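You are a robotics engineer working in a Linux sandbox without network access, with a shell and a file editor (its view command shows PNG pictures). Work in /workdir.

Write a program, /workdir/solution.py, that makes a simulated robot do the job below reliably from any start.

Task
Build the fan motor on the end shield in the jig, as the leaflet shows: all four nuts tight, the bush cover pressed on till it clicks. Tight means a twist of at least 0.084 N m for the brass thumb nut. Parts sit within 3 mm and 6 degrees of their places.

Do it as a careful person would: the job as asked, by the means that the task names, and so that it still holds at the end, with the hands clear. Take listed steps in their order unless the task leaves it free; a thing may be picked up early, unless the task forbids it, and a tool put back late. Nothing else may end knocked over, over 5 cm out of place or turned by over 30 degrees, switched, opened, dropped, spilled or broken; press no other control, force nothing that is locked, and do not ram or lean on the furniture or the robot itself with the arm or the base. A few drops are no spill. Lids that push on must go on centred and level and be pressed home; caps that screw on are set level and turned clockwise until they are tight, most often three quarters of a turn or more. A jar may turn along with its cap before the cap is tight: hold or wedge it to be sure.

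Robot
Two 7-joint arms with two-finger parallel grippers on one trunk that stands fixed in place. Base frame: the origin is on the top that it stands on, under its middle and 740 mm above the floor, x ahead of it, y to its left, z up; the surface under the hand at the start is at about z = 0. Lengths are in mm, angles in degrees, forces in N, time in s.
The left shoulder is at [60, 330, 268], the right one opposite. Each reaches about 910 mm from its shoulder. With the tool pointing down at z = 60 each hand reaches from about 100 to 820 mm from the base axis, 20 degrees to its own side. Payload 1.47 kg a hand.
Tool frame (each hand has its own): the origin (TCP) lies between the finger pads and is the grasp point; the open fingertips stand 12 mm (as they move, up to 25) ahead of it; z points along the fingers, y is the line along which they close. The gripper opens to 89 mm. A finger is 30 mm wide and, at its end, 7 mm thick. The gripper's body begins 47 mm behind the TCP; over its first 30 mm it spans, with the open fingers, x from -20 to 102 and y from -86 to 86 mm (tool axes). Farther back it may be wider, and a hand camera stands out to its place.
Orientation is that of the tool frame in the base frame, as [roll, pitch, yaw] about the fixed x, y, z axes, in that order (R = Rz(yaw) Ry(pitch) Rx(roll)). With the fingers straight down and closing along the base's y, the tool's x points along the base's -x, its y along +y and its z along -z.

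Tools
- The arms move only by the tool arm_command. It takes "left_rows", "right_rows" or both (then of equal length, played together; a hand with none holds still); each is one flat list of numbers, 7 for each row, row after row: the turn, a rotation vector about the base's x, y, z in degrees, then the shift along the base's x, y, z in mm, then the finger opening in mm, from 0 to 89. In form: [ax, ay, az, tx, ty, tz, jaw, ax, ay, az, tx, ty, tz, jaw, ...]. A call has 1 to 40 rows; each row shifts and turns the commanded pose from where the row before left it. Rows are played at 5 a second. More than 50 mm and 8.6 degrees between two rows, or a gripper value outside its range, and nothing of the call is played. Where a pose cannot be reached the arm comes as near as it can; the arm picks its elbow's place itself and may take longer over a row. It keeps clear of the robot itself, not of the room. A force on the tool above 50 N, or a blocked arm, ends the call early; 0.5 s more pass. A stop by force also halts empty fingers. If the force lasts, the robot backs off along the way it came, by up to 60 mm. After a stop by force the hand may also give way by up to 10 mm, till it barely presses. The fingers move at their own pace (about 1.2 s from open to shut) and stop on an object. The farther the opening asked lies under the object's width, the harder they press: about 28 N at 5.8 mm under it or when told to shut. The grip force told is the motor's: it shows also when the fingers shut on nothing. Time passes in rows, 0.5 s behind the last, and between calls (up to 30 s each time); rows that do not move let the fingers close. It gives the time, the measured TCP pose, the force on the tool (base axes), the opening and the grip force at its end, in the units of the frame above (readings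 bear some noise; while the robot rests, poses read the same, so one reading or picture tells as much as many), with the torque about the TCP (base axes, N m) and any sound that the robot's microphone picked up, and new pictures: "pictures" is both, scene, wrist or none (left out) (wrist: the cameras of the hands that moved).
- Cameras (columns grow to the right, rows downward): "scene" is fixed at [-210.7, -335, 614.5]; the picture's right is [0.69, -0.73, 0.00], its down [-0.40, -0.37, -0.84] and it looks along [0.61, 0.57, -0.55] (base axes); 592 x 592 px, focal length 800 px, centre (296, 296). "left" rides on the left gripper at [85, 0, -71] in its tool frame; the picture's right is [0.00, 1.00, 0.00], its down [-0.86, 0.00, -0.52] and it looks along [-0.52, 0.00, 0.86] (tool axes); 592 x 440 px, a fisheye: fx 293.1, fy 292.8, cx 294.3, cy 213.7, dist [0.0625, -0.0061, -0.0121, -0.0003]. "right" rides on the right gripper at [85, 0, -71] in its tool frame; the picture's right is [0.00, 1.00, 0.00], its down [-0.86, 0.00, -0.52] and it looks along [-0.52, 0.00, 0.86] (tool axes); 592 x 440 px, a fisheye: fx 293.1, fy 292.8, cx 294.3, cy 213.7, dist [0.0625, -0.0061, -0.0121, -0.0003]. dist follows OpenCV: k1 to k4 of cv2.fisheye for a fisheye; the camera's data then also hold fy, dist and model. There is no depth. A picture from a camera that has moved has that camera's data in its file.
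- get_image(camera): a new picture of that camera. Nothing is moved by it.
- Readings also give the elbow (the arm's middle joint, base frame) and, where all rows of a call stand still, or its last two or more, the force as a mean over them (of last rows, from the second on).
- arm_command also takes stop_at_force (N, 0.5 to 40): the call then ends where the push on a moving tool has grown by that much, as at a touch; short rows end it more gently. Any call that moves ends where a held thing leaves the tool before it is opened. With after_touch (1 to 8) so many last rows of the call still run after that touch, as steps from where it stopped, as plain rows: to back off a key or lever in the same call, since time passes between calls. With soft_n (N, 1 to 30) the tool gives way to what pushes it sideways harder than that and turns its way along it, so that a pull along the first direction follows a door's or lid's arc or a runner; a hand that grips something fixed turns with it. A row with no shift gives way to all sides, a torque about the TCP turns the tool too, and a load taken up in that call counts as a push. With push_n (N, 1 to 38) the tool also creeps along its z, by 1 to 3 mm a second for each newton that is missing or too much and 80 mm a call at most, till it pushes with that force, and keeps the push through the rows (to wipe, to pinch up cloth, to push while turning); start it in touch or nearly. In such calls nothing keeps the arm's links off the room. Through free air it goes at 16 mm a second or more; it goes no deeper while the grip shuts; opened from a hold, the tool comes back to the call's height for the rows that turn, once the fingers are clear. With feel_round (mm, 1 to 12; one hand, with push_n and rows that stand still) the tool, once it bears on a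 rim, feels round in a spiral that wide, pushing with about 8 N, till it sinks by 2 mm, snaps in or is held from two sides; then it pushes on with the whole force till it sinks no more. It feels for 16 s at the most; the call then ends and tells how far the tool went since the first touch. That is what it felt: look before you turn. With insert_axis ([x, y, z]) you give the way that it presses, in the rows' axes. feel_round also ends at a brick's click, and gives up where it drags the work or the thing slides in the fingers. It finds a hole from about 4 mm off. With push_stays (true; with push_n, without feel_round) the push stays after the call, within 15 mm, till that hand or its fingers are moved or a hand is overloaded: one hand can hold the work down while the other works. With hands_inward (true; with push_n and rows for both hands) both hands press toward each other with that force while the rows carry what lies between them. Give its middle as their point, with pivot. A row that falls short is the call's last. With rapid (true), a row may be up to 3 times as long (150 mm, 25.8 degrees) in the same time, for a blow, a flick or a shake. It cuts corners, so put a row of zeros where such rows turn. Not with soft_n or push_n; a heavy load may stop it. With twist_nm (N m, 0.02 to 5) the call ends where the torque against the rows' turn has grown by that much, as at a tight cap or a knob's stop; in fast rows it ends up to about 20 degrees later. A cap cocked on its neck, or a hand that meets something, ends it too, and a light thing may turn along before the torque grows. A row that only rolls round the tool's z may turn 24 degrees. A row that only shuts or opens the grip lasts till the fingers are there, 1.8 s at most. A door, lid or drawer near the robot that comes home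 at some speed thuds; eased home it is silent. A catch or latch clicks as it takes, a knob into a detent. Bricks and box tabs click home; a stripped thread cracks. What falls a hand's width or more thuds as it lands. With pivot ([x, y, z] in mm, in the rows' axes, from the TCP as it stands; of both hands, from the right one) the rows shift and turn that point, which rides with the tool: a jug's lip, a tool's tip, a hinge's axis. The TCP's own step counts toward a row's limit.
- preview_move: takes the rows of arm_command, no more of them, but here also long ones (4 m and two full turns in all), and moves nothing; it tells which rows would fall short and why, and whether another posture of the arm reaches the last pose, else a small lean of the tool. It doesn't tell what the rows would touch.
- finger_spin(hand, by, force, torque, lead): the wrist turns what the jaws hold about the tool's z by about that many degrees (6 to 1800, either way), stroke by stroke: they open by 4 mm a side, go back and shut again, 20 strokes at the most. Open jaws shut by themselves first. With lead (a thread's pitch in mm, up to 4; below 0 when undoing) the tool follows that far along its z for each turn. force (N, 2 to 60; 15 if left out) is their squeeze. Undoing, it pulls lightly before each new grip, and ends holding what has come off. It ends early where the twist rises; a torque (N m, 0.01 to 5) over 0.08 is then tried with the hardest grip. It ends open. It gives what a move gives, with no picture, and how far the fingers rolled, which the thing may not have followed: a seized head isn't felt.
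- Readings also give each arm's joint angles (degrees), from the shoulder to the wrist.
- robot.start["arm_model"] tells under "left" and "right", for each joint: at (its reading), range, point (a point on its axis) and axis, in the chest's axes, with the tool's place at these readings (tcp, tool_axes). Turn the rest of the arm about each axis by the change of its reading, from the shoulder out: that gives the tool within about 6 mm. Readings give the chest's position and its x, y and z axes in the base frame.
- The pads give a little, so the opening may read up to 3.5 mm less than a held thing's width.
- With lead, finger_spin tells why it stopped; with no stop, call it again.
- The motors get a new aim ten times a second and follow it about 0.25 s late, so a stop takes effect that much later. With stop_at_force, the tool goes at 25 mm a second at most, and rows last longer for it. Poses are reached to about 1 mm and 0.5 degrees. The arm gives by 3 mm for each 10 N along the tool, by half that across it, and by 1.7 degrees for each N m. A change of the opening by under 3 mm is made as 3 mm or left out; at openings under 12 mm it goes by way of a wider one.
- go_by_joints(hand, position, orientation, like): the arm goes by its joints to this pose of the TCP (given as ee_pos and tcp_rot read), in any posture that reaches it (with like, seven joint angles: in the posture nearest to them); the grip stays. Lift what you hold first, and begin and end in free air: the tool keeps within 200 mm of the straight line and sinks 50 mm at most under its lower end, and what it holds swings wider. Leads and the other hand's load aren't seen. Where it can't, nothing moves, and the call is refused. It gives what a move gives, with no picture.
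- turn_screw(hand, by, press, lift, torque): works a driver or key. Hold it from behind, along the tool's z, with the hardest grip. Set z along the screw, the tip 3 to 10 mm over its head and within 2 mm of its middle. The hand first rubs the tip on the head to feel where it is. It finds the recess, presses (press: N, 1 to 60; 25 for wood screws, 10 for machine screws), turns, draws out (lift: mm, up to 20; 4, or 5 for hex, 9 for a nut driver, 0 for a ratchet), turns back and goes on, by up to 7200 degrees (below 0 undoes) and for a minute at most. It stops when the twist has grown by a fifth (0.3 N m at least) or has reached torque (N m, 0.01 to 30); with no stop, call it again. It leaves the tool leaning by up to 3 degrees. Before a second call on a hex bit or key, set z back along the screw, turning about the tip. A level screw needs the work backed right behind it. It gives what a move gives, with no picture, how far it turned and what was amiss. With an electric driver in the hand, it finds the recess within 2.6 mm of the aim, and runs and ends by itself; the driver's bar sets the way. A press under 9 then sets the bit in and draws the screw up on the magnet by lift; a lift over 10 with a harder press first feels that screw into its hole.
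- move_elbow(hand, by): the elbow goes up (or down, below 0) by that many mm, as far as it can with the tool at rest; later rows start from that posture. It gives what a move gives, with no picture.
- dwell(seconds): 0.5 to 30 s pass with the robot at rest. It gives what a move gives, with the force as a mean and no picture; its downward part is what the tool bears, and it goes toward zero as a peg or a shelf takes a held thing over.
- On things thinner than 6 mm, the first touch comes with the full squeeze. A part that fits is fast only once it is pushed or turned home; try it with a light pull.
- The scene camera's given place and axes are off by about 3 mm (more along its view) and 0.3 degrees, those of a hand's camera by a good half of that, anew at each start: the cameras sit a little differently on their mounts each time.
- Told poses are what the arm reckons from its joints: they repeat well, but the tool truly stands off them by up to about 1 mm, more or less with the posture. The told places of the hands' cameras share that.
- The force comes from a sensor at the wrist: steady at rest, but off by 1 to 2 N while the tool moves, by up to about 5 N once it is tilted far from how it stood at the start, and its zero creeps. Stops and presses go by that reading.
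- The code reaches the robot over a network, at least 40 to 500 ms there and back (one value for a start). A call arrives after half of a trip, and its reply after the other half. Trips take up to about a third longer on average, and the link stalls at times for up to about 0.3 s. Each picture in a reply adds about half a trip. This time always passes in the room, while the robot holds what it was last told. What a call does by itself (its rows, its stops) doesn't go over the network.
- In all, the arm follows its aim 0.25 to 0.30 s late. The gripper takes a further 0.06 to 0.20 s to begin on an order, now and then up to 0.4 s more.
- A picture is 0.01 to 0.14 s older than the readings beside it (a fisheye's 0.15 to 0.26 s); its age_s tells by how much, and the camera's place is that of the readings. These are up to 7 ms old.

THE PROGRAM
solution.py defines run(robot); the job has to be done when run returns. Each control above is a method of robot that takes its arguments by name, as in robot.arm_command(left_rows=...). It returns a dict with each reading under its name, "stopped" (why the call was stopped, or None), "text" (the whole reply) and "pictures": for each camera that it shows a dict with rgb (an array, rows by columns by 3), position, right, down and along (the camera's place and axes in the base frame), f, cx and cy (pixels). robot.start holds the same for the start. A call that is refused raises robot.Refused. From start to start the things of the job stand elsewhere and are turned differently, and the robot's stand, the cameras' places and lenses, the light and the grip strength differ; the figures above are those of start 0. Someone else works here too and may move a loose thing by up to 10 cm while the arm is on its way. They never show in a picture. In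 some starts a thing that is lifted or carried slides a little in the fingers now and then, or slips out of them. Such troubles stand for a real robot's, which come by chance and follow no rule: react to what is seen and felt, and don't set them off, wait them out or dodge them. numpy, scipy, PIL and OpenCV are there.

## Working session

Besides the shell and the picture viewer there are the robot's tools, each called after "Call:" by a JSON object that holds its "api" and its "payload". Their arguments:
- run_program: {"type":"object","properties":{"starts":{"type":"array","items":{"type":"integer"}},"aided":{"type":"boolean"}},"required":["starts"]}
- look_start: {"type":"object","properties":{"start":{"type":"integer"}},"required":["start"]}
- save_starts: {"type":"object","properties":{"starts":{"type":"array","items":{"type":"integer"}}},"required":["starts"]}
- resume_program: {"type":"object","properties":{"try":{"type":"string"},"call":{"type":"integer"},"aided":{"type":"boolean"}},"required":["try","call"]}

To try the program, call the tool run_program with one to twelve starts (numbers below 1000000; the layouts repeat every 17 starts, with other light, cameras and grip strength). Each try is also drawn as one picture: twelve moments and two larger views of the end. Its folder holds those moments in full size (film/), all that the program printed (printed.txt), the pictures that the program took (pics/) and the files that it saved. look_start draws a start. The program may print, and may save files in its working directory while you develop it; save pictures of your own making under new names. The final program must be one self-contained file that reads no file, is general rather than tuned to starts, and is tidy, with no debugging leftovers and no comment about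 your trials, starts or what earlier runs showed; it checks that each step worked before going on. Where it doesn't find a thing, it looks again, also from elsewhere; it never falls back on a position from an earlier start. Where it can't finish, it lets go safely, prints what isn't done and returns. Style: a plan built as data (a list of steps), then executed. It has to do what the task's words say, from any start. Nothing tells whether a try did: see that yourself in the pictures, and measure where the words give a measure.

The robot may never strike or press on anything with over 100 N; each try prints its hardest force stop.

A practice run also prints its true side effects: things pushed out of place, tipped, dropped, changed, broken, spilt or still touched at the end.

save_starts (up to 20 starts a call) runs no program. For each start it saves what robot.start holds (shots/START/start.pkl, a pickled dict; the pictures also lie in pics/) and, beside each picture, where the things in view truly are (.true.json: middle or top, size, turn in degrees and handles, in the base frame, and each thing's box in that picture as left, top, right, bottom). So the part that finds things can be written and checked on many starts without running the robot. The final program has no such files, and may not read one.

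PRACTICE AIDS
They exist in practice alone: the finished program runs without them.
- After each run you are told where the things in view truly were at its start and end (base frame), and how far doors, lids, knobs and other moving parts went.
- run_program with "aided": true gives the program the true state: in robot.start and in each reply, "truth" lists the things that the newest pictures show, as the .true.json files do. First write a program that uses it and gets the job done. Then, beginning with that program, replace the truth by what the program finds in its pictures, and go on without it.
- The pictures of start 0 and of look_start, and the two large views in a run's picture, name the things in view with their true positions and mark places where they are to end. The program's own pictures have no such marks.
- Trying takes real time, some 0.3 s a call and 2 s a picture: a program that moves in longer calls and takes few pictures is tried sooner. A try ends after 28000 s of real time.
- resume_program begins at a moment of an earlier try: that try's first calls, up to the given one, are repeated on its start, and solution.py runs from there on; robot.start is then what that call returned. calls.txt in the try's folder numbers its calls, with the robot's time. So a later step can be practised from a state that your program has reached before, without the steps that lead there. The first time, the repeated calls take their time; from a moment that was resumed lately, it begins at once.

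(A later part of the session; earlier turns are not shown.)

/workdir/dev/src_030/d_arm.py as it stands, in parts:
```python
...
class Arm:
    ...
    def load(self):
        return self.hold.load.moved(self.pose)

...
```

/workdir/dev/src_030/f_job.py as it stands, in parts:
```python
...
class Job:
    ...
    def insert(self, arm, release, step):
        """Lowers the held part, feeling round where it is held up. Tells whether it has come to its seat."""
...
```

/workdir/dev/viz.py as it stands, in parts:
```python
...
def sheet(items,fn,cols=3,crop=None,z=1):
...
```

Call:
{"api": "run_program", "payload": {"starts": [680,681,682,683,684,685,686,687,688,689,690,691]}}

```text
start 680: the program ran to its end; ended at 1661 s after 724 calls; force stops 0; side effects: none; picture: runs/030_start680/film.png
truly, at the start (base frame, mm): bronze bush middle [481.0, 313.0, 7.0], turned 42.0 degrees; felt oil ring middle [420.0, 539.0, 23.0], turned -90.0 degrees; bronze bush middle [218.0, 439.0, 7.0], turned -13.0 degrees; felt oil ring middle [420.0, 484.0, 23.0], turned -90.0 degrees; wound stator middle [295.0, 611.0, 21.0], turned -144.0 degrees; cage rotor middle [201.0, 354.0, 50.0], turned -20.0 degrees; blue spacer middle [472.0, 206.0, 6.0], turned 69.0 degrees; red fibre washer middle [420.0, 429.0, 22.0], turned -90.0 degrees; front end shield middle [356.0, 47.0, 13.0], turned 53.0 degrees; white shaft collar middle [365.0, 139.0, 8.0], turned 116.0 degrees; box capacitor middle [362.0, 429.0, 16.0], turned -116.0 degrees; brass thumb nut middle [435.0, -57.0, 7.0], turned 103.0 degrees; brass thumb nut middle [231.0, -35.0, 7.0], turned 96.0 degrees; brass thumb nut middle [286.0, 140.0, 7.0], turned 2.0 degrees; brass thumb nut middle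 [83.0, 137.0, 7.0], turned -33.0 degrees; black bush cover middle [174.0, 169.0, 8.0], turned -139.0 degrees
truly, at the end (base frame, mm): wound stator middle [301.0, 264.0, 52.0], turned -180.0 degrees; cage rotor middle [301.0, 264.0, 76.0], turned -35.0 degrees; front end shield middle [301.0, 264.0, 76.0], turned 90.0 degrees; white shaft collar middle [301.0, 264.0, 109.0], turned 160.0 degrees; box capacitor middle [347.0, 264.0, 40.0], turned 90.0 degrees; brass thumb nut middle [323.0, 241.0, 92.0], turned 9.0 degrees; brass thumb nut middle [277.0, 287.0, 92.0], turned 104.0 degrees; brass thumb nut middle [277.0, 241.0, 92.0], turned -12.0 degrees; brass thumb nut middle [323.0, 287.0, 92.0], turned -16.0 degrees; black bush cover middle [301.0, 264.0, 92.0], turned -78.0 degrees; parts bin middle [580.0, -480.0, 63.0], turned -88.0 degrees; rear end shield middle [314.0, 264.0, 58.0], turned -90.0 degrees
Taking it anew: the felt ring does not lie flat.

start 681: the program ran to its end; ended at 1758 s after 708 calls; force stops 0; side effects: none; picture: runs/030_start681/film.png
truly, at the start (base frame, mm): bronze bush middle [259.0, -176.0, 7.0], turned 9.0 degrees; felt oil ring middle [370.0, 289.0, 23.0], turned -90.0 degrees; bronze bush middle [225.0, -99.0, 7.0], turned 45.0 degrees; felt oil ring middle [370.0, 234.0, 23.0], turned -90.0 degrees; wound stator middle [278.0, 166.0, 21.0], turned -69.0 degrees; cage rotor middle [109.0, 252.0, 50.0], turned -158.0 degrees; blue spacer middle [431.0, 240.0, 6.0], turned -87.0 degrees; red fibre washer middle [370.0, 179.0, 22.0], turned -90.0 degrees; front end shield middle [131.0, 88.0, 13.0], turned 136.0 degrees; white shaft collar middle [398.0, -253.0, 8.0], turned -118.0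 degrees; box capacitor middle [385.0, 29.0, 16.0], turned -172.0 degrees; brass thumb nut middle [233.0, -334.0, 7.0], turned 111.0 degrees; brass thumb nut middle [408.0, 91.0, 7.0], turned -76.0 degrees; brass thumb nut middle [315.0, -213.0, 7.0], turned -156.0 degrees; brass thumb nut middle [355.0, 90.0, 7.0], turned -79.0 degrees; black bush cover middle [191.0, -152.0, 8.0], turned -108.0 degrees
truly, at the end (base frame, mm): bronze bush middle [250.0, 14.0, 91.0], turned 44.0 degrees; felt oil ring middle [250.0, 14.0, 92.0], turned 125.0 degrees; wound stator middle [250.0, 14.0, 52.0], turned -90.0 degrees; cage rotor middle [250.0, 14.0, 76.0], turned -112.0 degrees; front end shield middle [250.0, 14.0, 76.0], turned 180.0 degrees; white shaft collar middle [250.0, 15.0, 109.0], turned -43.0 degrees; box capacitor middle [296.0, 14.0, 40.0], turned 89.0 degrees; brass thumb nut middle [273.0, -10.0, 92.0], turned -21.0 degrees; brass thumb nut middle [273.0, 36.0, 92.0], turned -26.0 degrees; brass thumb nut middle [227.0, 37.0, 92.0], turned -4.0 degrees; brass thumb nut middle [227.0, -9.0, 92.0], turned -34.0 degrees; black bush cover middle [250.0, 14.0, 92.0], turned -153.0 degrees

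start 682: the program ran to its end; ended at 1691 s after 685 calls; force stops 0; side effects: none; picture: runs/030_start682/film.png
truly, at the start (base frame, mm): bronze bush middle [322.0, 382.0, 7.0], turned -69.0 degrees; felt oil ring middle [420.0, 339.0, 23.0], turned -90.0 degrees; bronze bush middle [491.0, 391.0, 7.0], turned 141.0 degrees; felt oil ring middle [420.0, 284.0, 23.0], turned -90.0 degrees; wound stator middle [436.0, 69.0, 21.0], turned -165.0 degrees; cage rotor middle [339.0, 226.0, 15.0], turned -179.0 degrees; blue spacer middle [517.0, 350.0, 6.0], turned -153.0 degrees; red fibre washer middle [420.0, 229.0, 22.0], turned -90.0 degrees; front end shield middle [107.0, 8.0, 13.0], turned 52.0 degrees; white shaft collar middle [238.0, -68.0, 8.0], turned 18.0 degrees; box capacitor middle [124.0, -205.0, 16.0], turned 14.0 degrees; brass thumb nut middle [342.0, -97.0, 7.0], turned -132.0 degrees; brass thumb nut middle [279.0, -152.0, 7.0], turned -180.0 degrees; brass thumb nut middle [474.0, -109.0, 7.0], turned 55.0 degrees; brass thumb nut middle [400.0, -132.0, 7.0], turned 98.0 degrees; black bush cover middle [290.0, -235.0, 8.0], turned 8.0 degrees
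truly, at the end (base frame, mm): wound stator middle [301.0, 64.0, 52.0], turned -90.0 degrees; cage rotor middle [300.0, 64.0, 76.0], turned 87.0 degrees; front end shield middle [300.0, 64.0, 76.0], turned 0.0 degrees; white shaft collar middle [300.0, 64.0, 109.0], turned -12.0 degrees; box capacitor middle [346.0, 65.0, 40.0], turned 90.0 degrees; brass thumb nut middle [277.0, 41.0, 92.0], turned -24.0 degrees; brass thumb nut middle [277.0, 87.0, 92.0], turned -79.0 degrees; brass thumb nut middle [323.0, 41.0, 92.0], turned -41.0 degrees; brass thumb nut middle [323.0, 87.0, 92.0], turned -27.0 degrees; black bush cover middle [300.0, 64.0, 92.0], turned 82.0 degrees

start 683: the program ran to its end; ended at 1793 s after 824 calls; force stops 0; side effects: none; picture: runs/030_start683/film.png
truly, at the start (base frame, mm): bronze bush middle [418.0, 159.0, 7.0], turned -42.0 degrees; felt oil ring middle [370.0, 489.0, 23.0], turned -97.0 degrees; bronze bush middle [175.0, 231.0, 7.0], turned -97.0 degrees; felt oil ring middle [370.0, 434.0, 23.0], turned -90.0 degrees; wound stator middle [462.0, 530.0, 21.0], turned 55.0 degrees; cage rotor middle [310.0, 473.0, 50.0], turned 69.0 degrees; blue spacer middle [416.0, 230.0, 6.0], turned -9.0 degrees; red fibre washer middle [370.0, 379.0, 22.0], turned -90.0 degrees; front end shield middle [238.0, 379.0, 13.0], turned -115.0 degrees; white shaft collar middle [259.0, 80.0, 8.0], turned 109.0 degrees; box capacitor middle [253.0, 33.0, 16.0], turned 31.0 degrees; brass thumb nut middle [393.0, 318.0, 7.0], turned -94.0 degrees; brass thumb nut middle [303.0, 86.0, 7.0], turned -172.0 degrees; brass thumb nut middle [102.0, 183.0, 7.0], turned -143.0 degrees; brass thumb nut middle [387.0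, 67.0, 7.0], turned -97.0 degrees; black bush cover middle [396.0, -84.0, 8.0], turned 48.0 degrees
truly, at the end (base frame, mm): wound stator middle [251.0, 214.0, 52.0], turned 0.0 degrees; cage rotor middle [251.0, 214.0, 76.0], turned 34.0 degrees; front end shield middle [251.0, 214.0, 76.0], turned -90.0 degrees; white shaft collar middle [251.0, 213.0, 109.0], turned 156.0 degrees; box capacitor middle [296.0, 214.0, 40.0], turned 90.0 degrees; brass thumb nut middle [273.0, 236.0, 92.0], turned 86.0 degrees; brass thumb nut middle [227.0, 190.0, 92.0], turned -98.0 degrees; brass thumb nut middle [227.0, 236.0, 92.0], turned 1.0 degrees; brass thumb nut middle [273.0, 190.0, 92.0], turned 108.0 degrees; black bush cover middle [251.0, 214.0, 92.0], turned 97.0 degrees; parts bin middle [530.0, -530.0, 63.0], turned -88.0 degrees
Trying again: the fingers met something at the bush.

start 684: the program ran to its end; ended at 1691 s after 772 calls; force stops 0; side effects: none; picture: runs/030_start684/film.png
truly, at the start (base frame, mm): bronze bush middle [273.0, -5.0, 7.0], turned -133.0 degrees; felt oil ring middle [607.0, 297.0, 23.0], turned -135.0 degrees; bronze bush middle [209.0, 166.0, 7.0], turned -156.0 degrees; felt oil ring middle [568.0, 258.0, 23.0], turned -135.0 degrees; wound stator middle [506.0, 472.0, 21.0], turned 52.0 degrees; cage rotor middle [420.0, 327.0, 16.0], turned 135.0 degrees; blue spacer middle [459.0, 154.0, 6.0], turned -65.0 degrees; red fibre washer middle [530.0, 219.0, 22.0], turned -135.0 degrees; front end shield middle [62.0, 179.0, 13.0], turned 89.0 degrees; white shaft collar middle [242.0, -52.0, 8.0], turned -75.0 degrees; box capacitor middle [198.0, 76.0, 16.0], turned -178.0 degrees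; brass thumb nut middle [476.0, 252.0, 7.0], turned -118.0 degrees; brass thumb nut middle [234.0, 227.0, 7.0], turned -22.0 degrees; brass thumb nut middle [372.0, 299.0, 7.0], turned -13.0 degrees; brass thumb nut middle [168.0, -112.0, 7.0], turned -21.0 degrees; black bush cover middle [416.0, 116.0, 8.0], turned -31.0 degrees
truly, at the end (base frame, mm): wound stator middle [329.0, 186.0, 52.0], turned -45.0 degrees; cage rotor middle [328.0, 186.0, 76.0], turned 108.0 degrees; front end shield middle [329.0, 186.0, 76.0], turned 135.0 degrees; white shaft collar middle [328.0, 185.0, 109.0], turned -31.0 degrees; box capacitor middle [361.0, 154.0, 40.0], turned -136.0 degrees; brass thumb nut middle [328.0, 219.0, 92.0], turned 72.0 degrees; brass thumb nut middle [361.0, 186.0, 92.0], turned 94.0 degrees; brass thumb nut middle [296.0, 186.0, 92.0], turned 57.0 degrees; brass thumb nut middle [328.0, 154.0, 92.0], turned -126.0 degrees; black bush cover middle [329.0, 186.0, 92.0], turned -46.0 degrees; fan motor leaflet middle [487.0, -43.0, 133.0], turned -141.0 degrees

start 685: the program ran to its end; ended at 1659 s after 738 calls; force stops 0; side effects: none; picture: runs/030_start685/film.png
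truly, at the start (base frame, mm): bronze bush middle [197.0, 215.0, 7.0], turned 33.0 degrees; felt oil ring middle [607.0, 297.0, 23.0], turned -135.0 degrees; bronze bush middle [627.0, 440.0, 7.0], turned -36.0 degrees; felt oil ring middle [568.0, 258.0, 23.0], turned -135.0 degrees; wound stator middle [255.0, 329.0, 21.0], turned 17.0 degrees; cage rotor middle [480.0, 141.0, 50.0], turned -92.0 degrees; blue spacer middle [552.0, 489.0, 6.0], turned 67.0 degrees; red fibre washer middle [530.0, 219.0, 22.0], turned -135.0 degrees; front end shield middle [172.0, 68.0, 13.0], turned 59.0 degrees; white shaft collar middle [366.0, 79.0, 8.0], turned 50.0 degrees; box capacitor middle [300.0, -7.0, 16.0], turned -82.0 degrees; brass thumb nut middle [386.0, 269.0, 7.0], turned 110.0 degrees; brass thumb nut middle [120.0, 31.0, 7.0], turned -150.0 degrees; brass thumb nut middle [143.0, -90.0, 7.0], turned 62.0 degrees; brass thumb nut middle [271.0, -64.0, 7.0], turned -167.0 degrees; black bush cover middle [379.0, 20.0, 8.0], turned -9.0 degrees
truly, at the end (base frame, mm): wound stator middle [329.0, 186.0, 52.0], turned -45.0 degrees; cage rotor middle [329.0, 186.0, 76.0], turned -107.0 degrees; front end shield middle [329.0, 186.0, 76.0], turned 45.0 degrees; white shaft collar middle [329.0, 185.0, 109.0], turned 51.0 degrees; box capacitor middle [360.0, 154.0, 40.0], turned 45.0 degrees; brass thumb nut middle [296.0, 186.0, 92.0], turned 58.0 degrees; brass thumb nut middle [328.0, 219.0, 92.0], turned 70.0 degrees; brass thumb nut middle [328.0, 154.0, 92.0], turned 8.0 degrees; brass thumb nut middle [361.0, 186.0, 92.0], turned 80.0 degrees; black bush cover middle [329.0, 186.0, 92.0], turned 21.0 degrees; fan motor leaflet middle [531.0, -51.0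, 133.0], turned -131.0 degrees

start 686: the program ran to its end; ended at 1657 s after 723 calls; force stops 0; side effects: none; picture: runs/030_start686/film.png
truly, at the start (base frame, mm): bronze bush middle [246.0, 181.0, 7.0], turned 135.0 degrees; felt oil ring middle [320.0, 339.0, 23.0], turned -90.0 degrees; bronze bush middle [-37.0, 288.0, 7.0], turned -179.0 degrees; felt oil ring middle [320.0, 284.0, 23.0], turned -90.0 degrees; wound stator middle [287.0, 442.0, 21.0], turned -37.0 degrees; cage rotor middle [-4.0, 102.0, 50.0], turned 7.0 degrees; blue spacer middle [203.0, 186.0, 6.0], turned -71.0 degrees; red fibre washer middle [320.0, 229.0, 22.0], turned -90.0 degrees; front end shield middle [129.0, -58.0, 13.0], turned -83.0 degrees; white shaft collar middle [333.0, -43.0, 8.0], turned 19.0 degrees; box capacitor middle [58.0, 89.0, 16.0], turned 138.0 degrees; brass thumb nut middle [165.0, -322.0, 7.0], turned 144.0 degrees; brass thumb nut middle [287.0, -161.0, 7.0], turned 94.0 degrees; brass thumb nut middle [150.0, 189.0, 7.0], turned 145.0 degrees; brass thumb nut middle [245.0, -139.0, 7.0], turned -129.0 degrees; black bush cover middle [398.0, -236.0, 8.0], turned -165.0 degrees
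truly, at the end (base frame, mm): felt oil ring middle [200.0, 63.0, 92.0], turned -136.0 degrees; bronze bush middle [200.0, 63.0, 91.0], turned -165.0 degrees; wound stator middle [200.0, 64.0, 52.0], turned -90.0 degrees; cage rotor middle [200.0, 64.0, 76.0], turned -24.0 degrees; front end shield middle [200.0, 64.0, 76.0], turned 180.0 degrees; white shaft collar middle [200.0, 64.0, 109.0], turned 64.0 degrees; box capacitor middle [246.0, 65.0, 40.0], turned 90.0 degrees; brass thumb nut middle [223.0, 41.0, 92.0], turned -54.0 degrees; brass thumb nut middle [177.0, 87.0, 92.0], turned -105.0 degrees; brass thumb nut middle [177.0, 41.0, 92.0], turned -9.0 degrees; brass thumb nut middle [223.0, 87.0, 92.0], turned -1.0 degrees; black bush cover middle [200.0, 64.0, 92.0], turned -76.0 degrees; parts bin middle [480.0, -680.0, 63.0], turned -88.0 degrees
Taking it anew: the felt ring has slipped.

start 687: the program ran to its end; ended at 1657 s after 761 calls; force stops 0; side effects: none; picture: runs/030_start687/film.png
truly, at the start (base frame, mm): bronze bush middle [246.0, 417.0, 7.0], turned 166.0 degrees; felt oil ring middle [420.0, 439.0, 23.0], turned -90.0 degrees; bronze bush middle [268.0, 9.0, 7.0], turned 23.0 degrees; felt oil ring middle [420.0, 384.0, 23.0], turned -90.0 degrees; wound stator middle [427.0, 62.0, 21.0], turned -81.0 degrees; cage rotor middle [289.0, 375.0, 50.0], turned 83.0 degrees; blue spacer middle [438.0, 536.0, 6.0], turned 16.0 degrees; red fibre washer middle [420.0, 329.0, 22.0], turned -90.0 degrees; front end shield middle [203.0, 264.0, 13.0], turned -100.0 degrees; white shaft collar middle [317.0, -34.0, 8.0], turned 126.0 degrees; box capacitor middle [370.0, -11.0, 16.0], turned -77.0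 degrees; brass thumb nut middle [400.0, 203.0, 7.0], turned 30.0 degrees; brass thumb nut middle [199.0, -216.0, 7.0], turned 101.0 degrees; brass thumb nut middle [537.0, -90.0, 7.0], turned -115.0 degrees; brass thumb nut middle [217.0, 37.0, 7.0], turned -149.0 degrees; black bush cover middle [155.0, 189.0, 8.0], turned 25.0 degrees
truly, at the end (base frame, mm): wound stator middle [300.0, 164.0, 52.0], turned -90.0 degrees; cage rotor middle [300.0, 164.0, 76.0], turned 67.0 degrees; front end shield middle [300.0, 164.0, 76.0], turned -90.0 degrees; white shaft collar middle [300.0, 164.0, 109.0], turned -175.0 degrees; box capacitor middle [346.0, 163.0, 40.0], turned -90.0 degrees; brass thumb nut middle [277.0, 140.0, 92.0], turned -104.0 degrees; brass thumb nut middle [323.0, 140.0, 92.0], turned 9.0 degrees; brass thumb nut middle [277.0, 186.0, 92.0], turned -26.0 degrees; brass thumb nut middle [323.0, 186.0, 92.0], turned -34.0 degrees; black bush cover middle [300.0, 164.0, 92.0], turned -34.0 degrees

start 688: the program ran to its end; ended at 1587 s after 673 calls; force stops 0; side effects: none; picture: runs/030_start688/film.png
truly, at the start (base frame, mm): bronze bush middle [565.0, 163.0, 7.0], turned 138.0 degrees; felt oil ring middle [607.0, 296.0, 23.0], turned -135.0 degrees; bronze bush middle [476.0, 263.0, 7.0], turned -154.0 degrees; felt oil ring middle [569.0, 257.0, 23.0], turned -135.0 degrees; wound stator middle [309.0, 362.0, 21.0], turned -53.0 degrees; cage rotor middle [416.0, 98.0, 50.0], turned -107.0 degrees; blue spacer middle [535.0, 299.0, 6.0], turned -13.0 degrees; red fibre washer middle [530.0, 218.0, 22.0], turned -135.0 degrees; front end shield middle [161.0, 270.0, 13.0], turned -78.0 degrees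; white shaft collar middle [306.0, -152.0, 8.0], turned -108.0 degrees; box capacitor middle [254.0, 9.0, 16.0], turned -161.0 degrees; brass thumb nut middle [272.0, 278.0, 7.0], turned -178.0 degrees; brass thumb nut middle [418.0, 4.0, 7.0], turned -69.0 degrees; brass thumb nut middle [316.0, -64.0, 7.0], turned 110.0 degrees; brass thumb nut middle [202.0, 15.0, 7.0], turned 79.0 degrees; black bush cover middle [94.0, 85.0, 8.0], turned -5.0 degrees
truly, at the end (base frame, mm): wound stator middle [328.0, 187.0, 52.0], turned -135.0 degrees; cage rotor middle [328.0, 187.0, 76.0], turned -123.0 degrees; front end shield middle [328.0, 187.0, 76.0], turned -134.0 degrees; white shaft collar middle [328.0, 188.0, 109.0], turned -108.0 degrees; box capacitor middle [361.0, 154.0, 40.0], turned -135.0 degrees; brass thumb nut middle [296.0, 187.0, 92.0], turned 78.0 degrees; brass thumb nut middle [328.0, 220.0, 92.0], turned -50.0 degrees; brass thumb nut middle [328.0, 155.0, 92.0], turned 50.0 degrees; brass thumb nut middle [361.0, 187.0, 92.0], turned 53.0 degrees; black bush cover middle [328.0, 187.0, 92.0], turned -6.0 degrees; fan motor leaflet middle [570.0, -37.0, 133.0], turned -134.0 degrees
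Trying again: the left arm does not get there.

start 689: the program ran to its end; ended at 1722 s after 741 calls; force stops 0; side effects: none; picture: runs/030_start689/film.png
truly, at the start (base frame, mm): bronze bush middle [202.0, 56.0, 7.0], turned 166.0 degrees; felt oil ring middle [420.0, 339.0, 23.0], turned -90.0 degrees; bronze bush middle [355.0, 173.0, 7.0], turned -159.0 degrees; felt oil ring middle [421.0, 284.0, 23.0], turned -71.0 degrees; wound stator middle [134.0, 167.0, 21.0], turned 43.0 degrees; cage rotor middle [404.0, 268.0, 15.0], turned 53.0 degrees; blue spacer middle [459.0, 311.0, 6.0], turned 149.0 degrees; red fibre washer middle [420.0, 229.0, 22.0], turned -90.0 degrees; front end shield middle [213.0, -58.0, 13.0], turned -96.0 degrees; white shaft collar middle [455.0, -303.0, 8.0], turned 147.0 degrees; box capacitor middle [439.0, 61.0, 16.0], turned 21.0 degrees; brass thumb nut middle [345.0, -131.0, 7.0], turned -3.0 degrees; brass thumb nut middle [457.0, -45.0, 7.0], turned 23.0 degrees; brass thumb nut middle [411.0, 107.0, 7.0], turned 11.0 degrees; brass thumb nut middle [398.0, -151.0, 7.0], turned -12.0 degrees; black bush cover middle [386.0, -246.0, 8.0], turned -145.0 degrees
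truly, at the end (base frame, mm): felt oil ring middle [299.0, 65.0, 92.0], turned -136.0 degrees; bronze bush middle [300.0, 65.0, 91.0], turned 140.0 degrees; wound stator middle [300.0, 65.0, 52.0], turned 0.0 degrees; cage rotor middle [300.0, 65.0, 76.0], turned -79.0 degrees; front end shield middle [300.0, 65.0, 76.0], turned -90.0 degrees; white shaft collar middle [299.0, 66.0, 109.0], turned -123.0 degrees; box capacitor middle [345.0, 65.0, 40.0], turned 90.0 degrees; brass thumb nut middle [277.0, 87.0, 92.0], turned -116.0 degrees; brass thumb nut middle [323.0, 87.0, 92.0], turned -117.0 degrees; brass thumb nut middle [277.0, 41.0, 92.0], turned -28.0 degrees; brass thumb nut middle [323.0, 41.0, 92.0], turned -172.0 degrees; black bush cover middle [300.0, 65.0, 92.0], turned -71.0 degrees

start 690: the program ran to its end; ended at 1761 s after 720 calls; force stops 0; side effects: none; picture: runs/030_start690/film.png
truly, at the start (base frame, mm): bronze bush middle [258.0, 213.0, 7.0], turned 141.0 degrees; felt oil ring middle [370.0, 389.0, 23.0], turned -90.0 degrees; bronze bush middle [425.0, 495.0, 7.0], turned 166.0 degrees; felt oil ring middle [370.0, 334.0, 23.0], turned -90.0 degrees; wound stator middle [302.0, 289.0, 21.0], turned 6.0 degrees; cage rotor middle [406.0, 71.0, 15.0], turned -88.0 degrees; blue spacer middle [156.0, 164.0, 6.0], turned 138.0 degrees; red fibre washer middle [370.0, 279.0, 22.0], turned -90.0 degrees; front end shield middle [194.0, -53.0, 13.0], turned -34.0 degrees; white shaft collar middle [112.0, 151.0, 8.0], turned -64.0 degrees; box capacitor middle [271.0, -23.0, 16.0], turned 17.0 degrees; brass thumb nut middle [314.0, -41.0, 7.0], turned -113.0 degrees; brass thumb nut middle [67.0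, 105.0, 7.0], turned -117.0 degrees; brass thumb nut middle [357.0, 120.0, 7.0], turned -170.0 degrees; brass thumb nut middle [433.0, -17.0, 7.0], turned 124.0 degrees; black bush cover middle [384.0, -170.0, 8.0], turned -140.0 degrees
truly, at the end (base frame, mm): wound stator middle [250.0, 115.0, 52.0], turned 0.0 degrees; cage rotor middle [250.0, 114.0, 76.0], turned -33.0 degrees; blue spacer middle [250.0, 115.0, 71.0], turned 115.0 degrees; front end shield middle [250.0, 115.0, 76.0], turned -90.0 degrees; white shaft collar middle [250.0, 114.0, 109.0], turned -36.0 degrees; box capacitor middle [297.0, 114.0, 40.0], turned 89.0 degrees; brass thumb nut middle [273.0, 137.0, 92.0], turned -31.0 degrees; brass thumb nut middle [227.0, 137.0, 92.0], turned -118.0 degrees; brass thumb nut middle [227.0, 91.0, 92.0], turned -124.0 degrees; brass thumb nut middle [273.0, 91.0, 92.0], turned -34.0 degrees; black bush cover middle [250.0, 115.0, 92.0], turned -79.0 degrees

start 691: the program ran to its end; ended at 2234 s after 1083 calls; force stops 0; side effects: none; picture: runs/030_start691/film.png
truly, at the start (base frame, mm): bronze bush middle [422.0, 437.0, 7.0], turned -122.0 degrees; felt oil ring middle [607.0, 297.0, 23.0], turned -135.0 degrees; bronze bush middle [466.0, 262.0, 7.0], turned 128.0 degrees; felt oil ring middle [568.0, 258.0, 23.0], turned -135.0 degrees; wound stator middle [363.0, 394.0, 21.0], turned -122.0 degrees; cage rotor middle [307.0, 329.0, 50.0], turned 155.0 degrees; blue spacer middle [277.0, 94.0, 6.0], turned -139.0 degrees; red fibre washer middle [530.0, 219.0, 22.0], turned -135.0 degrees; front end shield middle [245.0, -11.0, 13.0], turned -89.0 degrees; white shaft collar middle [200.0, -79.0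, 8.0], turned -126.0 degrees; box capacitor middle [108.0, 46.0, 16.0], turned 52.0 degrees; brass thumb nut middle [376.0, 60.0, 7.0], turned -73.0 degrees; brass thumb nut middle [283.0, 53.0, 7.0], turned -169.0 degrees; brass thumb nut middle [436.0, 206.0, 7.0], turned 58.0 degrees; brass thumb nut middle [114.0, -95.0, 7.0], turned 122.0 degrees; black bush cover middle [185.0, 204.0, 8.0], turned 23.0 degrees
truly, at the end (base frame, mm): bronze bush middle [328.0, 186.0, 91.0], turned -180.0 degrees; felt oil ring middle [348.0, 166.0, 36.0], turned -105.0 degrees; wound stator middle [327.0, 187.0, 52.0], turned 135.0 degrees; cage rotor middle [328.0, 187.0, 76.0], turned 117.0 degrees; front end shield middle [328.0, 186.0, 76.0], turned -45.0 degrees; white shaft collar middle [200.0, -79.0, 8.0], turned -126.0 degrees; box capacitor middle [360.0, 154.0, 40.0], turned 45.0 degrees; brass thumb nut middle [360.0, 187.0, 92.0], turned -10.0 degrees; brass thumb nut middle [295.0, 187.0, 92.0], turned 65.0 degrees; brass thumb nut middle [327.0, 220.0, 92.0], turned 83.0 degrees; brass thumb nut middle [328.0, 154.0, 92.0], turned -53.0 degrees; black bush cover middle [185.0, 204.0, 8.0], turned 23.0 degrees; fan motor leaflet middle [538.0, -55.0, 133.0], turned -133.0 degrees
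Trying again: the felt ring has slipped.
Taking it anew: the felt ring does not lie flat.
Trying again: the felt ring does not go down into its seat.
Stopped: the felt ring is not to be seen. Not fitted: felt ring, cover, collar.
```

```bash
cd /workdir; cmp solution.py dev/solution_030.py && echo same; for s in 680 681 682 683 684 685 686 687 688 689 690 691; do echo "== $s"; cat runs/030_start$s/printed.txt; done; ls runs/030_start691; wc -l runs/030_start691/calls.txt
```

```text
same
== 680
Taking it anew: the felt ring does not lie flat.
== 681
== 682
== 683
Trying again: the fingers met something at the bush.
== 684
== 685
== 686
Taking it anew: the felt ring has slipped.
== 687
== 688
Trying again: the left arm does not get there.
== 689
== 690
== 691
Trying again: the felt ring has slipped.
Taking it anew: the felt ring does not lie flat.
Trying again: the felt ring does not go down into its seat.
Stopped: the felt ring is not to be seen. Not fitted: felt ring, cover, collar.
calls.txt
film
film.png
pics
printed.txt
solution.py
1083 runs/030_start691/calls.txt
```

View /workdir/runs/030_start691/film.png

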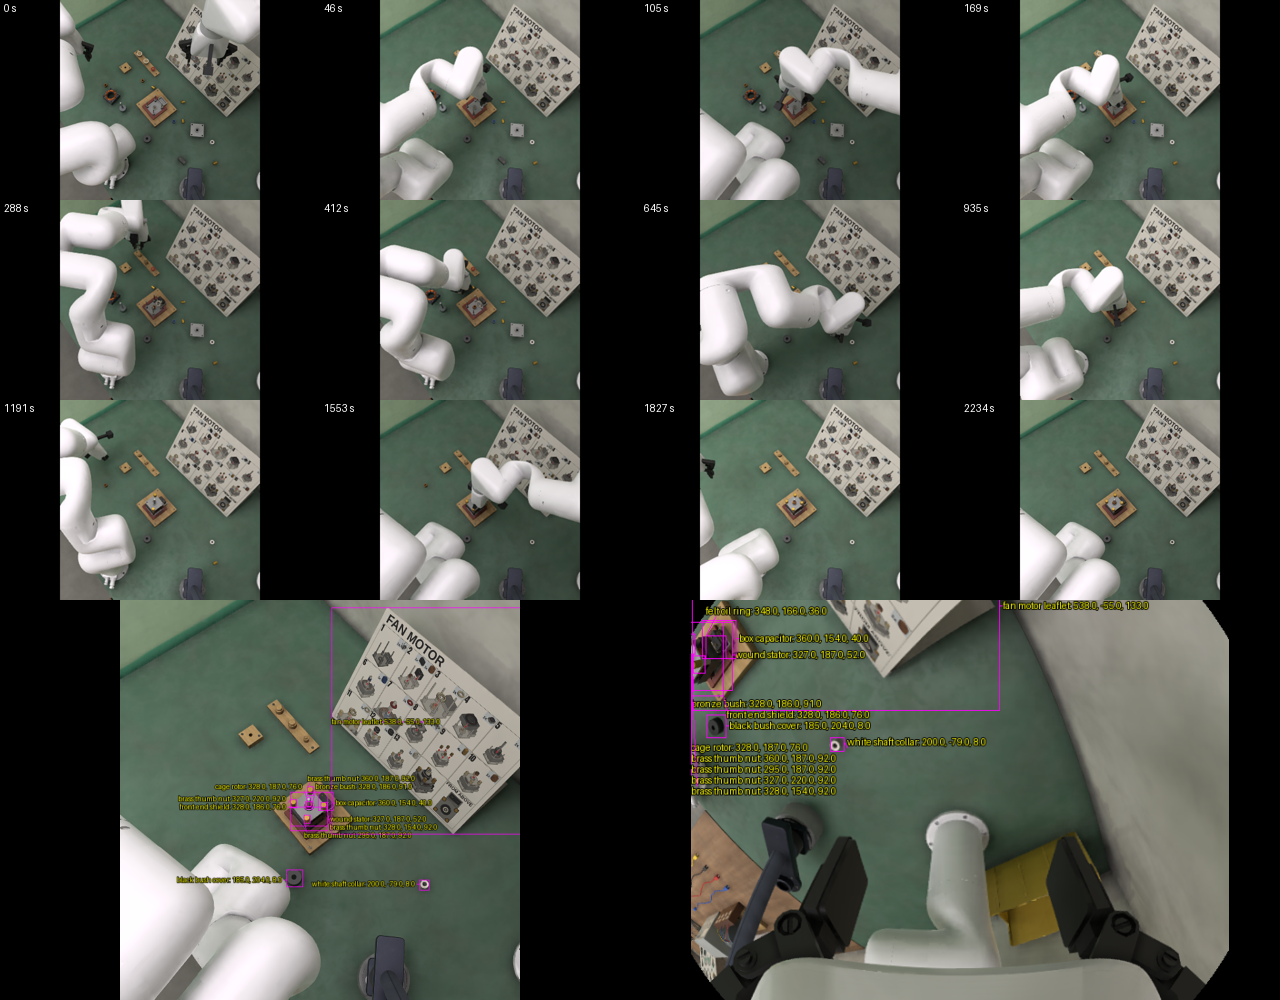

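View /workdir/runs/030_start680/film.png

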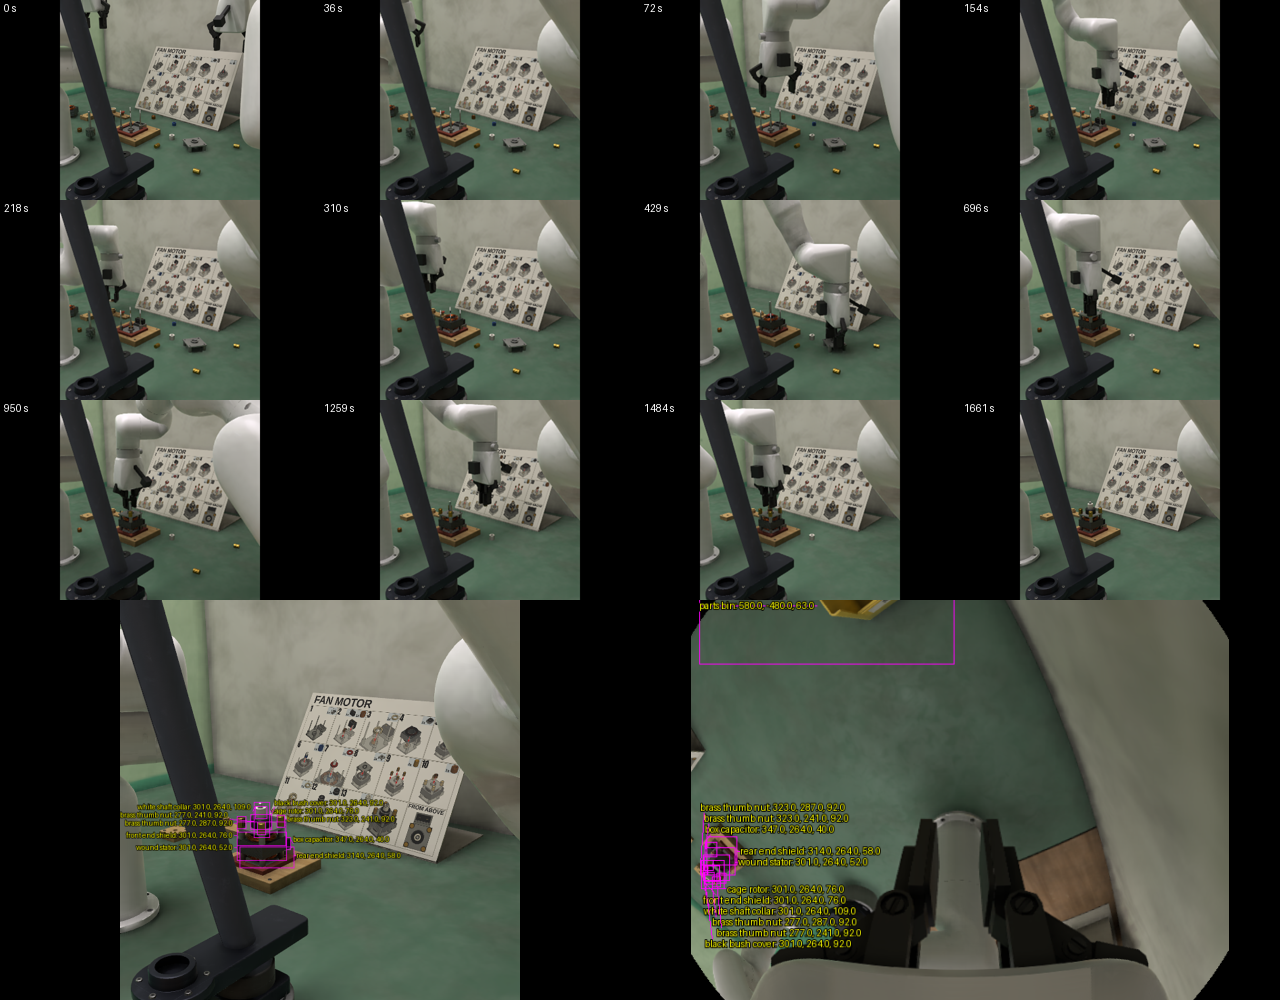

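```bash
cd /workdir; head -n 5 runs/030_start691/calls.txt | cut -c1-300; ls runs/030_start691/pics | head -8; ls runs/030_start691/pics | wc -l; for s in 680 686 691; do echo == $s; grep -n "push_n.: 10\|push_n=10\|push_n 10" runs/030_start$s/calls.txt | cut -c1-200; done; ls runs/030_start691/pics | grep png | tr '\n' ' '
```

```text
1 0.8 s arm_command
2 4.3 s go_by_joints
3 5.3 s arm_command
4 9.2 s go_by_joints
5 10.8 s go_by_joints
000_left.json
000_left.png
000_right.json
000_right.png
000_scene.json
000_scene.png
008_left.json
008_left.png
250
== 680
== 686
== 691
000_left.png 000_right.png 000_scene.png 008_left.png 010_left.png 013_right.png 015_right.png 029_left.png 037_left.png 041_left.png 046_left.png 056_right.png 064_right.png 069_right.png 073_right.png 083_right.png 095_right.png 1002_left.png 1007_left.png 1014_left.png 1017_left.png 1024_left.png 1029_left.png 1034_left.png 1039_left.png 1044_left.png 1050_left.png 1056_left.png 1062_left.png 1069_left.png 1075_left.png 1082_left.png 1091_right.png 1096_right.png 1101_right.png 1106_right.png 1113_left.png 1120_left.png 1130_right.png 1138_left.png 1143_left.png 116_left.png 127_left.png 151_left.png 162_left.png 188_left.png 200_left.png 206_left.png 213_left.png 220_left.png 255_left.png 267_left.png 284_left.png 295_left.png 309_left.png 318_left.png 335_left.png 346_left.png 362_left.png 373_left.png 384_left.png 394_left.png 406_left.png 411_left.png 417_left.png 436_left.png 440_left.png 445_left.png 449_left.png 473_left.png 477_left.png 484_left.png 511_right.png 539_right.png 549_right.png 570_left.png 597_left.png 607_left.png 639_right.png 643_right.png 669_right.png 674_right.png 681_right.png 703_left.png 712_left.png 733_left.png 740_left.png 746_left.png 752_left.png 758_left.png 764_left.png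 771_left.png 778_left.png 785_left.png 792_left.png 799_left.png 807_left.png 815_left.png 824_left.png 830_left.png 841_right.png 847_right.png 853_right.png 859_right.png 865_right.png 876_left.png 880_left.png 887_left.png 892_left.png 897_left.png 902_left.png 908_left.png 914_left.png 920_left.png 926_left.png 932_left.png 938_left.png 945_left.png 954_right.png 959_right.png 964_right.png 969_right.png 976_left.png 984_left.png 994_right.png 
```

```bash
cd /workdir; cat > dev/t42.py <<'EOF'
import sys,glob,os,cv2,numpy as np
sys.path.insert(0,'/workdir/dev'); from viz import sheet
d,a,b,fn=sys.argv[1],int(sys.argv[2]),int(sys.argv[3]),sys.argv[4]
fs=sorted((int(os.path.basename(f).split('_')[0]),f) for f in glob.glob(f'/workdir/runs/{d}/pics/*.png') if 'scene' not in f)
items=[(os.path.basename(f)[:-4],(255*(cv2.imread(f)[...,::-1]/255.)**.7).astype(np.uint8)) for n,f in fs if a<=n<=b]
sheet(items,fn,5,(176,110,416,350),1.3)
EOF
python3 dev/t42.py 030_start691 570 760 dev/a.png; python3 dev/t42.py 030_start691 150 270 dev/b.png; cat runs/030_start691/pics/703_left.json; sed -n 640,760p runs/030_start691/calls.txt | tr '\n' ';'
```

```text
{"position": [504.3, 459.7, 137.3], "right": [0.2612, -0.9653, 0.0002], "down": [-0.825, -0.2231, 0.5191], "along": [-0.5011, -0.1357, -0.8547], "f": 293.1, "cx": 294.3, "cy": 213.7, "fy": 292.8, "dist": [0.0625, -0.0061, -0.0121, -0.0003], "model": "fisheye", "age_s": 0.207}640 1655.2 s arm_command;641 1655.3 s preview_move;642 1656.5 s go_by_joints;643 1657.8 s go_by_joints;644 1659.8 s go_by_joints;645 1661.7 s arm_command;646 1663.1 s preview_move;647 1665.8 s arm_command;648 1667.3 s arm_command;649 1668.6 s arm_command;650 1670.2 s arm_command;651 1670.4 s preview_move;652 1671.7 s go_by_joints;653 1673.0 s go_by_joints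;654 1674.0 s arm_command;655 1675.4 s arm_command;656 1676.7 s arm_command;657 1683.6 s arm_command;658 1690.4 s arm_command;659 1691.7 s arm_command;660 1708.9 s arm_command;661 1710.2 s arm_command;662 1711.9 s arm_command;663 1713.1 s arm_command;664 1714.2 s arm_command;665 1717.1 s arm_command;666 1718.9 s arm_command;667 1721.0 s arm_command;668 1722.3 s arm_command;669 1722.4 s preview_move;670 1724.5 s arm_command;671 1724.6 s preview_move;672 1725.5 s arm_command;673 1727.2 s go_by_joints;674 1728.3 s arm_command;675 1729.3 s arm_command;676 1729.9 s preview_move;677 1730.0 s preview_move;678 1731.1 s arm_command;679 1733.4 s go_by_joints;680 1734.5 s arm_command;681 1735.5 s arm_command;682 1736.1 s preview_move;683 1736.3 s preview_move;684 1737.3 s arm_command;685 1740.9 s go_by_joints;686 1742.0 s arm_command;687 1743.1 s arm_command;688 1743.7 s preview_move;689 1743.8 s preview_move;690 1744.9 s arm_command;691 1746.6 s go_by_joints;692 1747.7 s arm_command;693 1748.7 s arm_command;694 1749.3 s preview_move;695 1749.5 s preview_move;696 1750.5 s arm_command;697 1754.1 s go_by_joints;698 1755.2 s arm_command;699 1756.3 s arm_command;700 1756.8 s preview_move;701 1757.0 s preview_move;702 1758.1 s arm_command;703 1760.3 s go_by_joints;704 1761.4 s arm_command;705 1762.5 s arm_command;706 1763.1 s preview_move;707 1763.2 s preview_move;708 1764.3 s arm_command;709 1765.8 s go_by_joints;710 1767.6 s go_by_joints;711 1768.6 s arm_command;712 1769.7 s arm_command;713 1770.2 s preview_move;714 1770.4 s preview_move;715 1771.5 s arm_command;716 1773.3 s go_by_joints;717 1775.1 s go_by_joints;718 1776.2 s arm_command;719 1777.2 s arm_command;720 1777.8 s preview_move;721 1778.0 s preview_move;722 1779.0 s arm_command;723 1781.3 s go_by_joints;724 1783.5 s go_by_joints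;725 1784.6 s arm_command;726 1785.7 s arm_command;727 1786.1 s preview_move;728 1786.3 s preview_move;729 1787.4 s arm_command;730 1789.4 s go_by_joints;731 1791.3 s go_by_joints;732 1792.3 s arm_command;733 1793.4 s arm_command;734 1794.0 s preview_move;735 1794.1 s preview_move;736 1795.2 s arm_command;737 1797.4 s go_by_joints;738 1799.7 s go_by_joints;739 1800.8 s arm_command;740 1801.9 s arm_command;741 1802.3 s preview_move;742 1802.5 s preview_move;743 1803.6 s arm_command;744 1806.0 s go_by_joints;745 1807.7 s go_by_joints;746 1809.4 s go_by_joints;747 1810.5 s arm_command;748 1812.3 s arm_command;749 1812.9 s preview_move;750 1813.0 s preview_move;751 1814.1 s arm_command;752 1816.0 s go_by_joints;753 1818.0 s go_by_joints;754 1819.9 s go_by_joints;755 1820.9 s arm_command;756 1822.0 s arm_command;757 1822.5 s preview_move;758 1822.7 s preview_move;759 1823.9 s arm_command;760 1826.5 s go_by_joints;
```

View /workdir/dev/a.png

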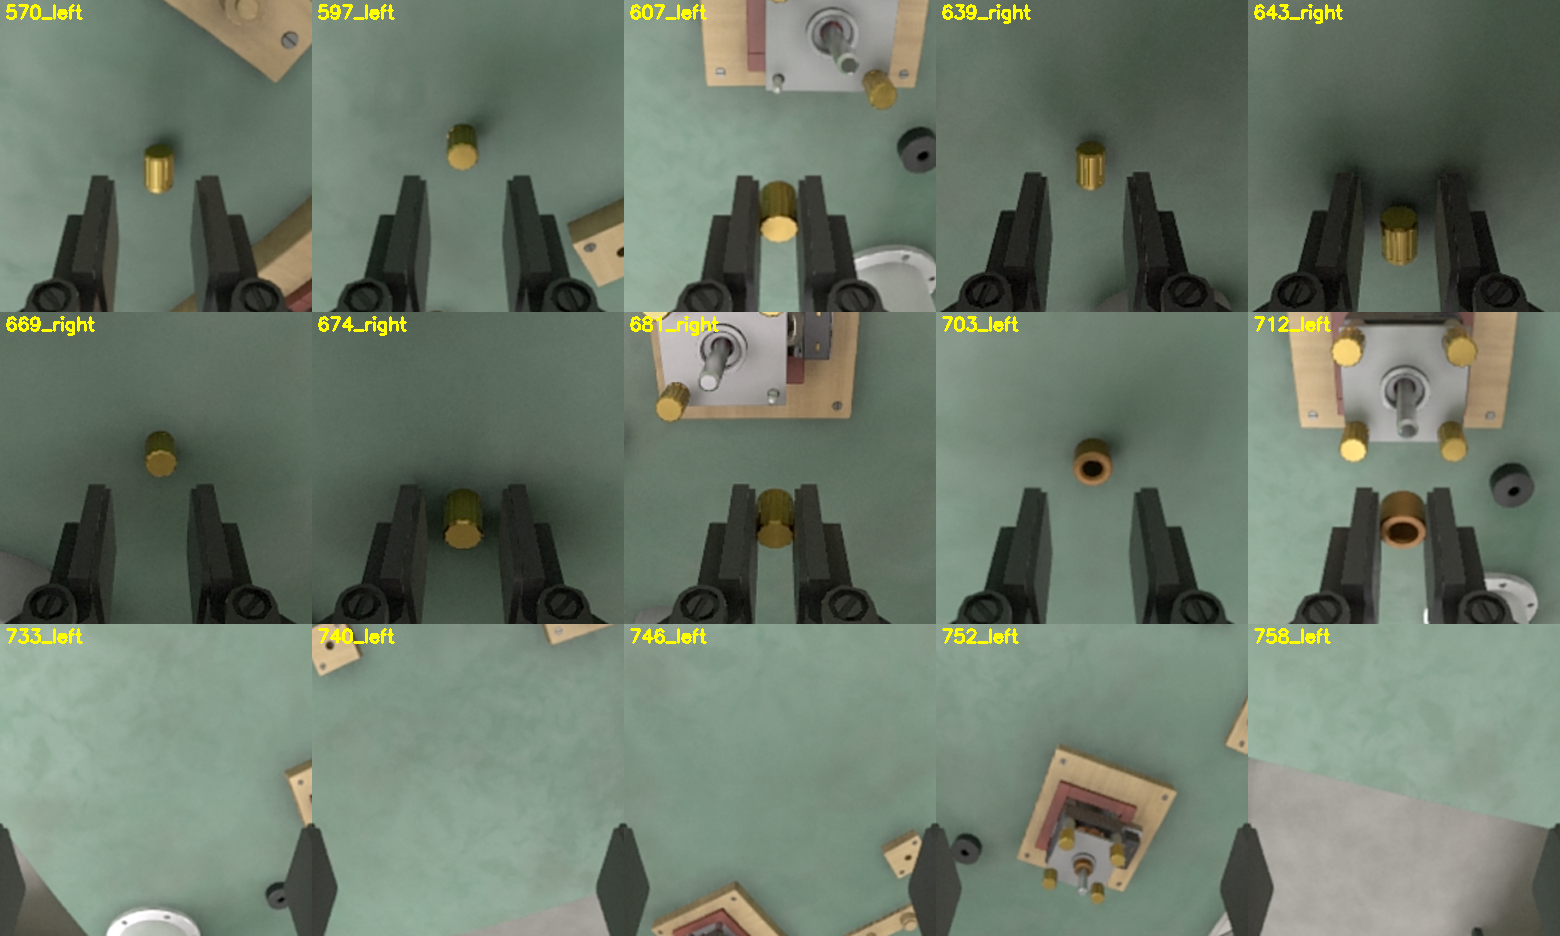

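View /workdir/dev/b.png

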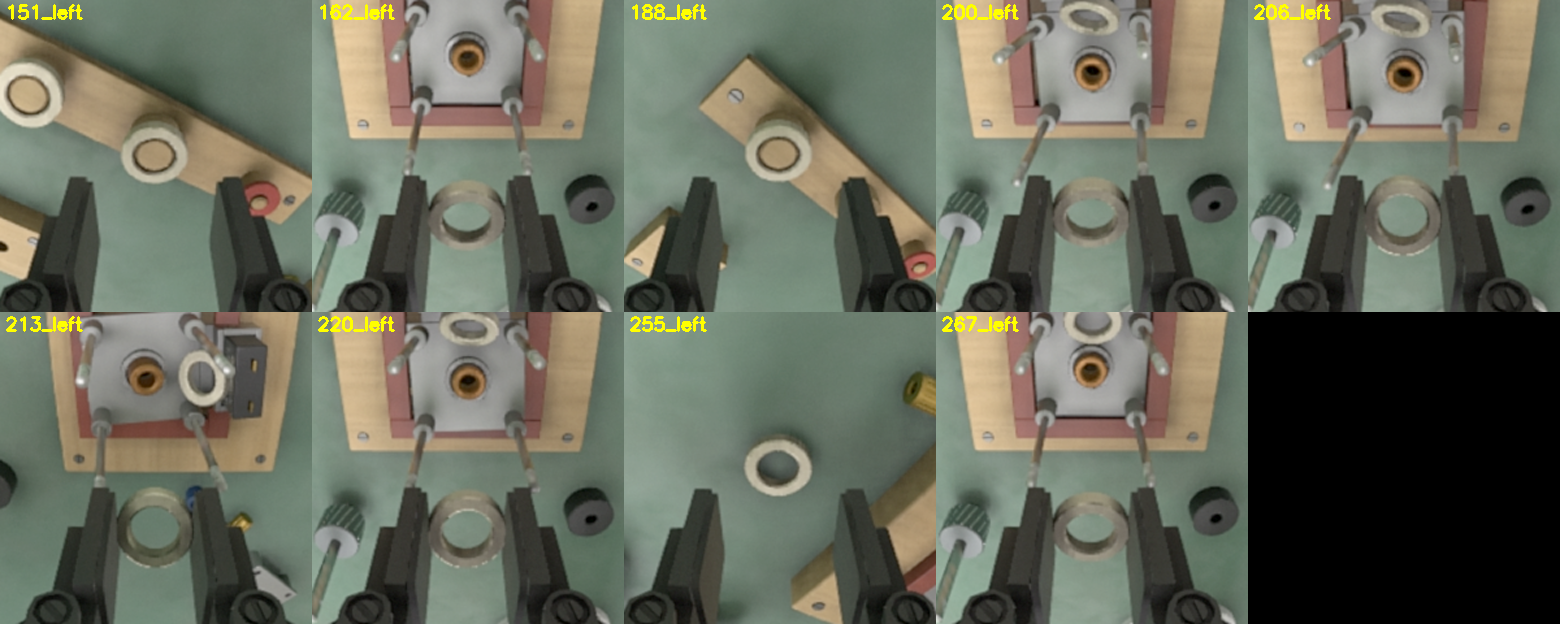

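```bash
cd /workdir; cat > dev/t43.py <<'EOF'
import sys,glob,os,cv2,json,numpy as np
sys.path.insert(0,'/workdir/dev'); from viz import sheet
J={680:(301,264),681:(250,14),682:(300,64),683:(251,214),684:(329,186),685:(329,186),686:(200,64),687:(300,164),688:(328,187),689:(300,65),690:(250,115),691:(328,186)}
def near(s):
    out=[]
    for n,f in sorted((int(os.path.basename(f).split('_')[0]),f) for f in glob.glob(f'/workdir/runs/030_start{s}/pics/*.png') if 'scene' not in f):
        c=json.load(open(f[:-3]+'json')); p=np.array(c['position']); R=np.array([c['right'],c['down'],c['along']])
        tcp=p+R.T@np.array([0,36.3,104.9])
        if n<90 or np.hypot(*(tcp[:2]-J[s]))>62 or tcp[2]<120: continue
        out.append((n,f,c,p,R))
    return out
def crop(s,e,z,half=34):
    n,f,c,p,R=e; q=R@(np.array([*J[s],z])-p); th=np.arctan2(np.hypot(*q[:2]),q[2]); td=th*(1+.0625*th**2-.0061*th**4-.0121*th**6)
    u=np.array([c['cx'],c['cy']])+c['f']*td*q[:2]/np.hypot(*q[:2]); h=half*c['f']/np.linalg.norm(q); k=85/h
    im=cv2.warpAffine(cv2.imread(f)[...,::-1].copy(),np.array([[k,0,85-k*u[0]],[0,k,85-k*u[1]]]),(170,170),flags=cv2.INTER_CUBIC)
    return f'{s}:{n}',(255*(im/255.)**.7).astype(np.uint8)
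items=[]
for s in range(680,691):
    es=near(s); print(s,len(es),[e[0] for e in es])
    items+=[crop(s,es[i],z) for i,z in ((3,33),(6,75),(7,78),(-3,89),(-2,92),(-1,98))]
sheet(items[:36],'/workdir/dev/a.png',6); sheet(items[36:],'/workdir/dev/b.png',6)
EOF
python3 dev/t43.py
```

```text
680 16 [100, 125, 163, 192, 232, 256, 281, 306, 381, 489, 548, 611, 653, 689, 741, 774]
681 16 [99, 127, 163, 198, 252, 280, 308, 335, 412, 496, 553, 627, 653, 693, 720, 756]
682 16 [125, 153, 187, 216, 275, 298, 320, 366, 421, 484, 547, 615, 640, 671, 700, 735]
683 16 [95, 183, 221, 252, 277, 300, 322, 370, 424, 551, 652, 721, 753, 791, 847, 876]
684 16 [95, 122, 162, 192, 244, 269, 292, 347, 486, 546, 608, 682, 720, 760, 791, 821]
685 16 [99, 145, 183, 214, 240, 263, 289, 316, 403, 464, 552, 658, 692, 728, 756, 786]
686 16 [98, 135, 175, 203, 228, 257, 285, 307, 394, 460, 527, 605, 671, 704, 742, 771]
687 16 [100, 124, 160, 191, 212, 235, 257, 298, 381, 439, 532, 648, 683, 716, 780, 810]
688 16 [99, 125, 168, 196, 218, 241, 269, 333, 391, 452, 520, 581, 616, 654, 684, 720]
689 16 [96, 127, 169, 223, 303, 329, 353, 374, 461, 527, 603, 670, 699, 734, 764, 792]
690 16 [95, 124, 162, 190, 268, 300, 323, 347, 407, 462, 546, 610, 642, 677, 708, 768]
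```

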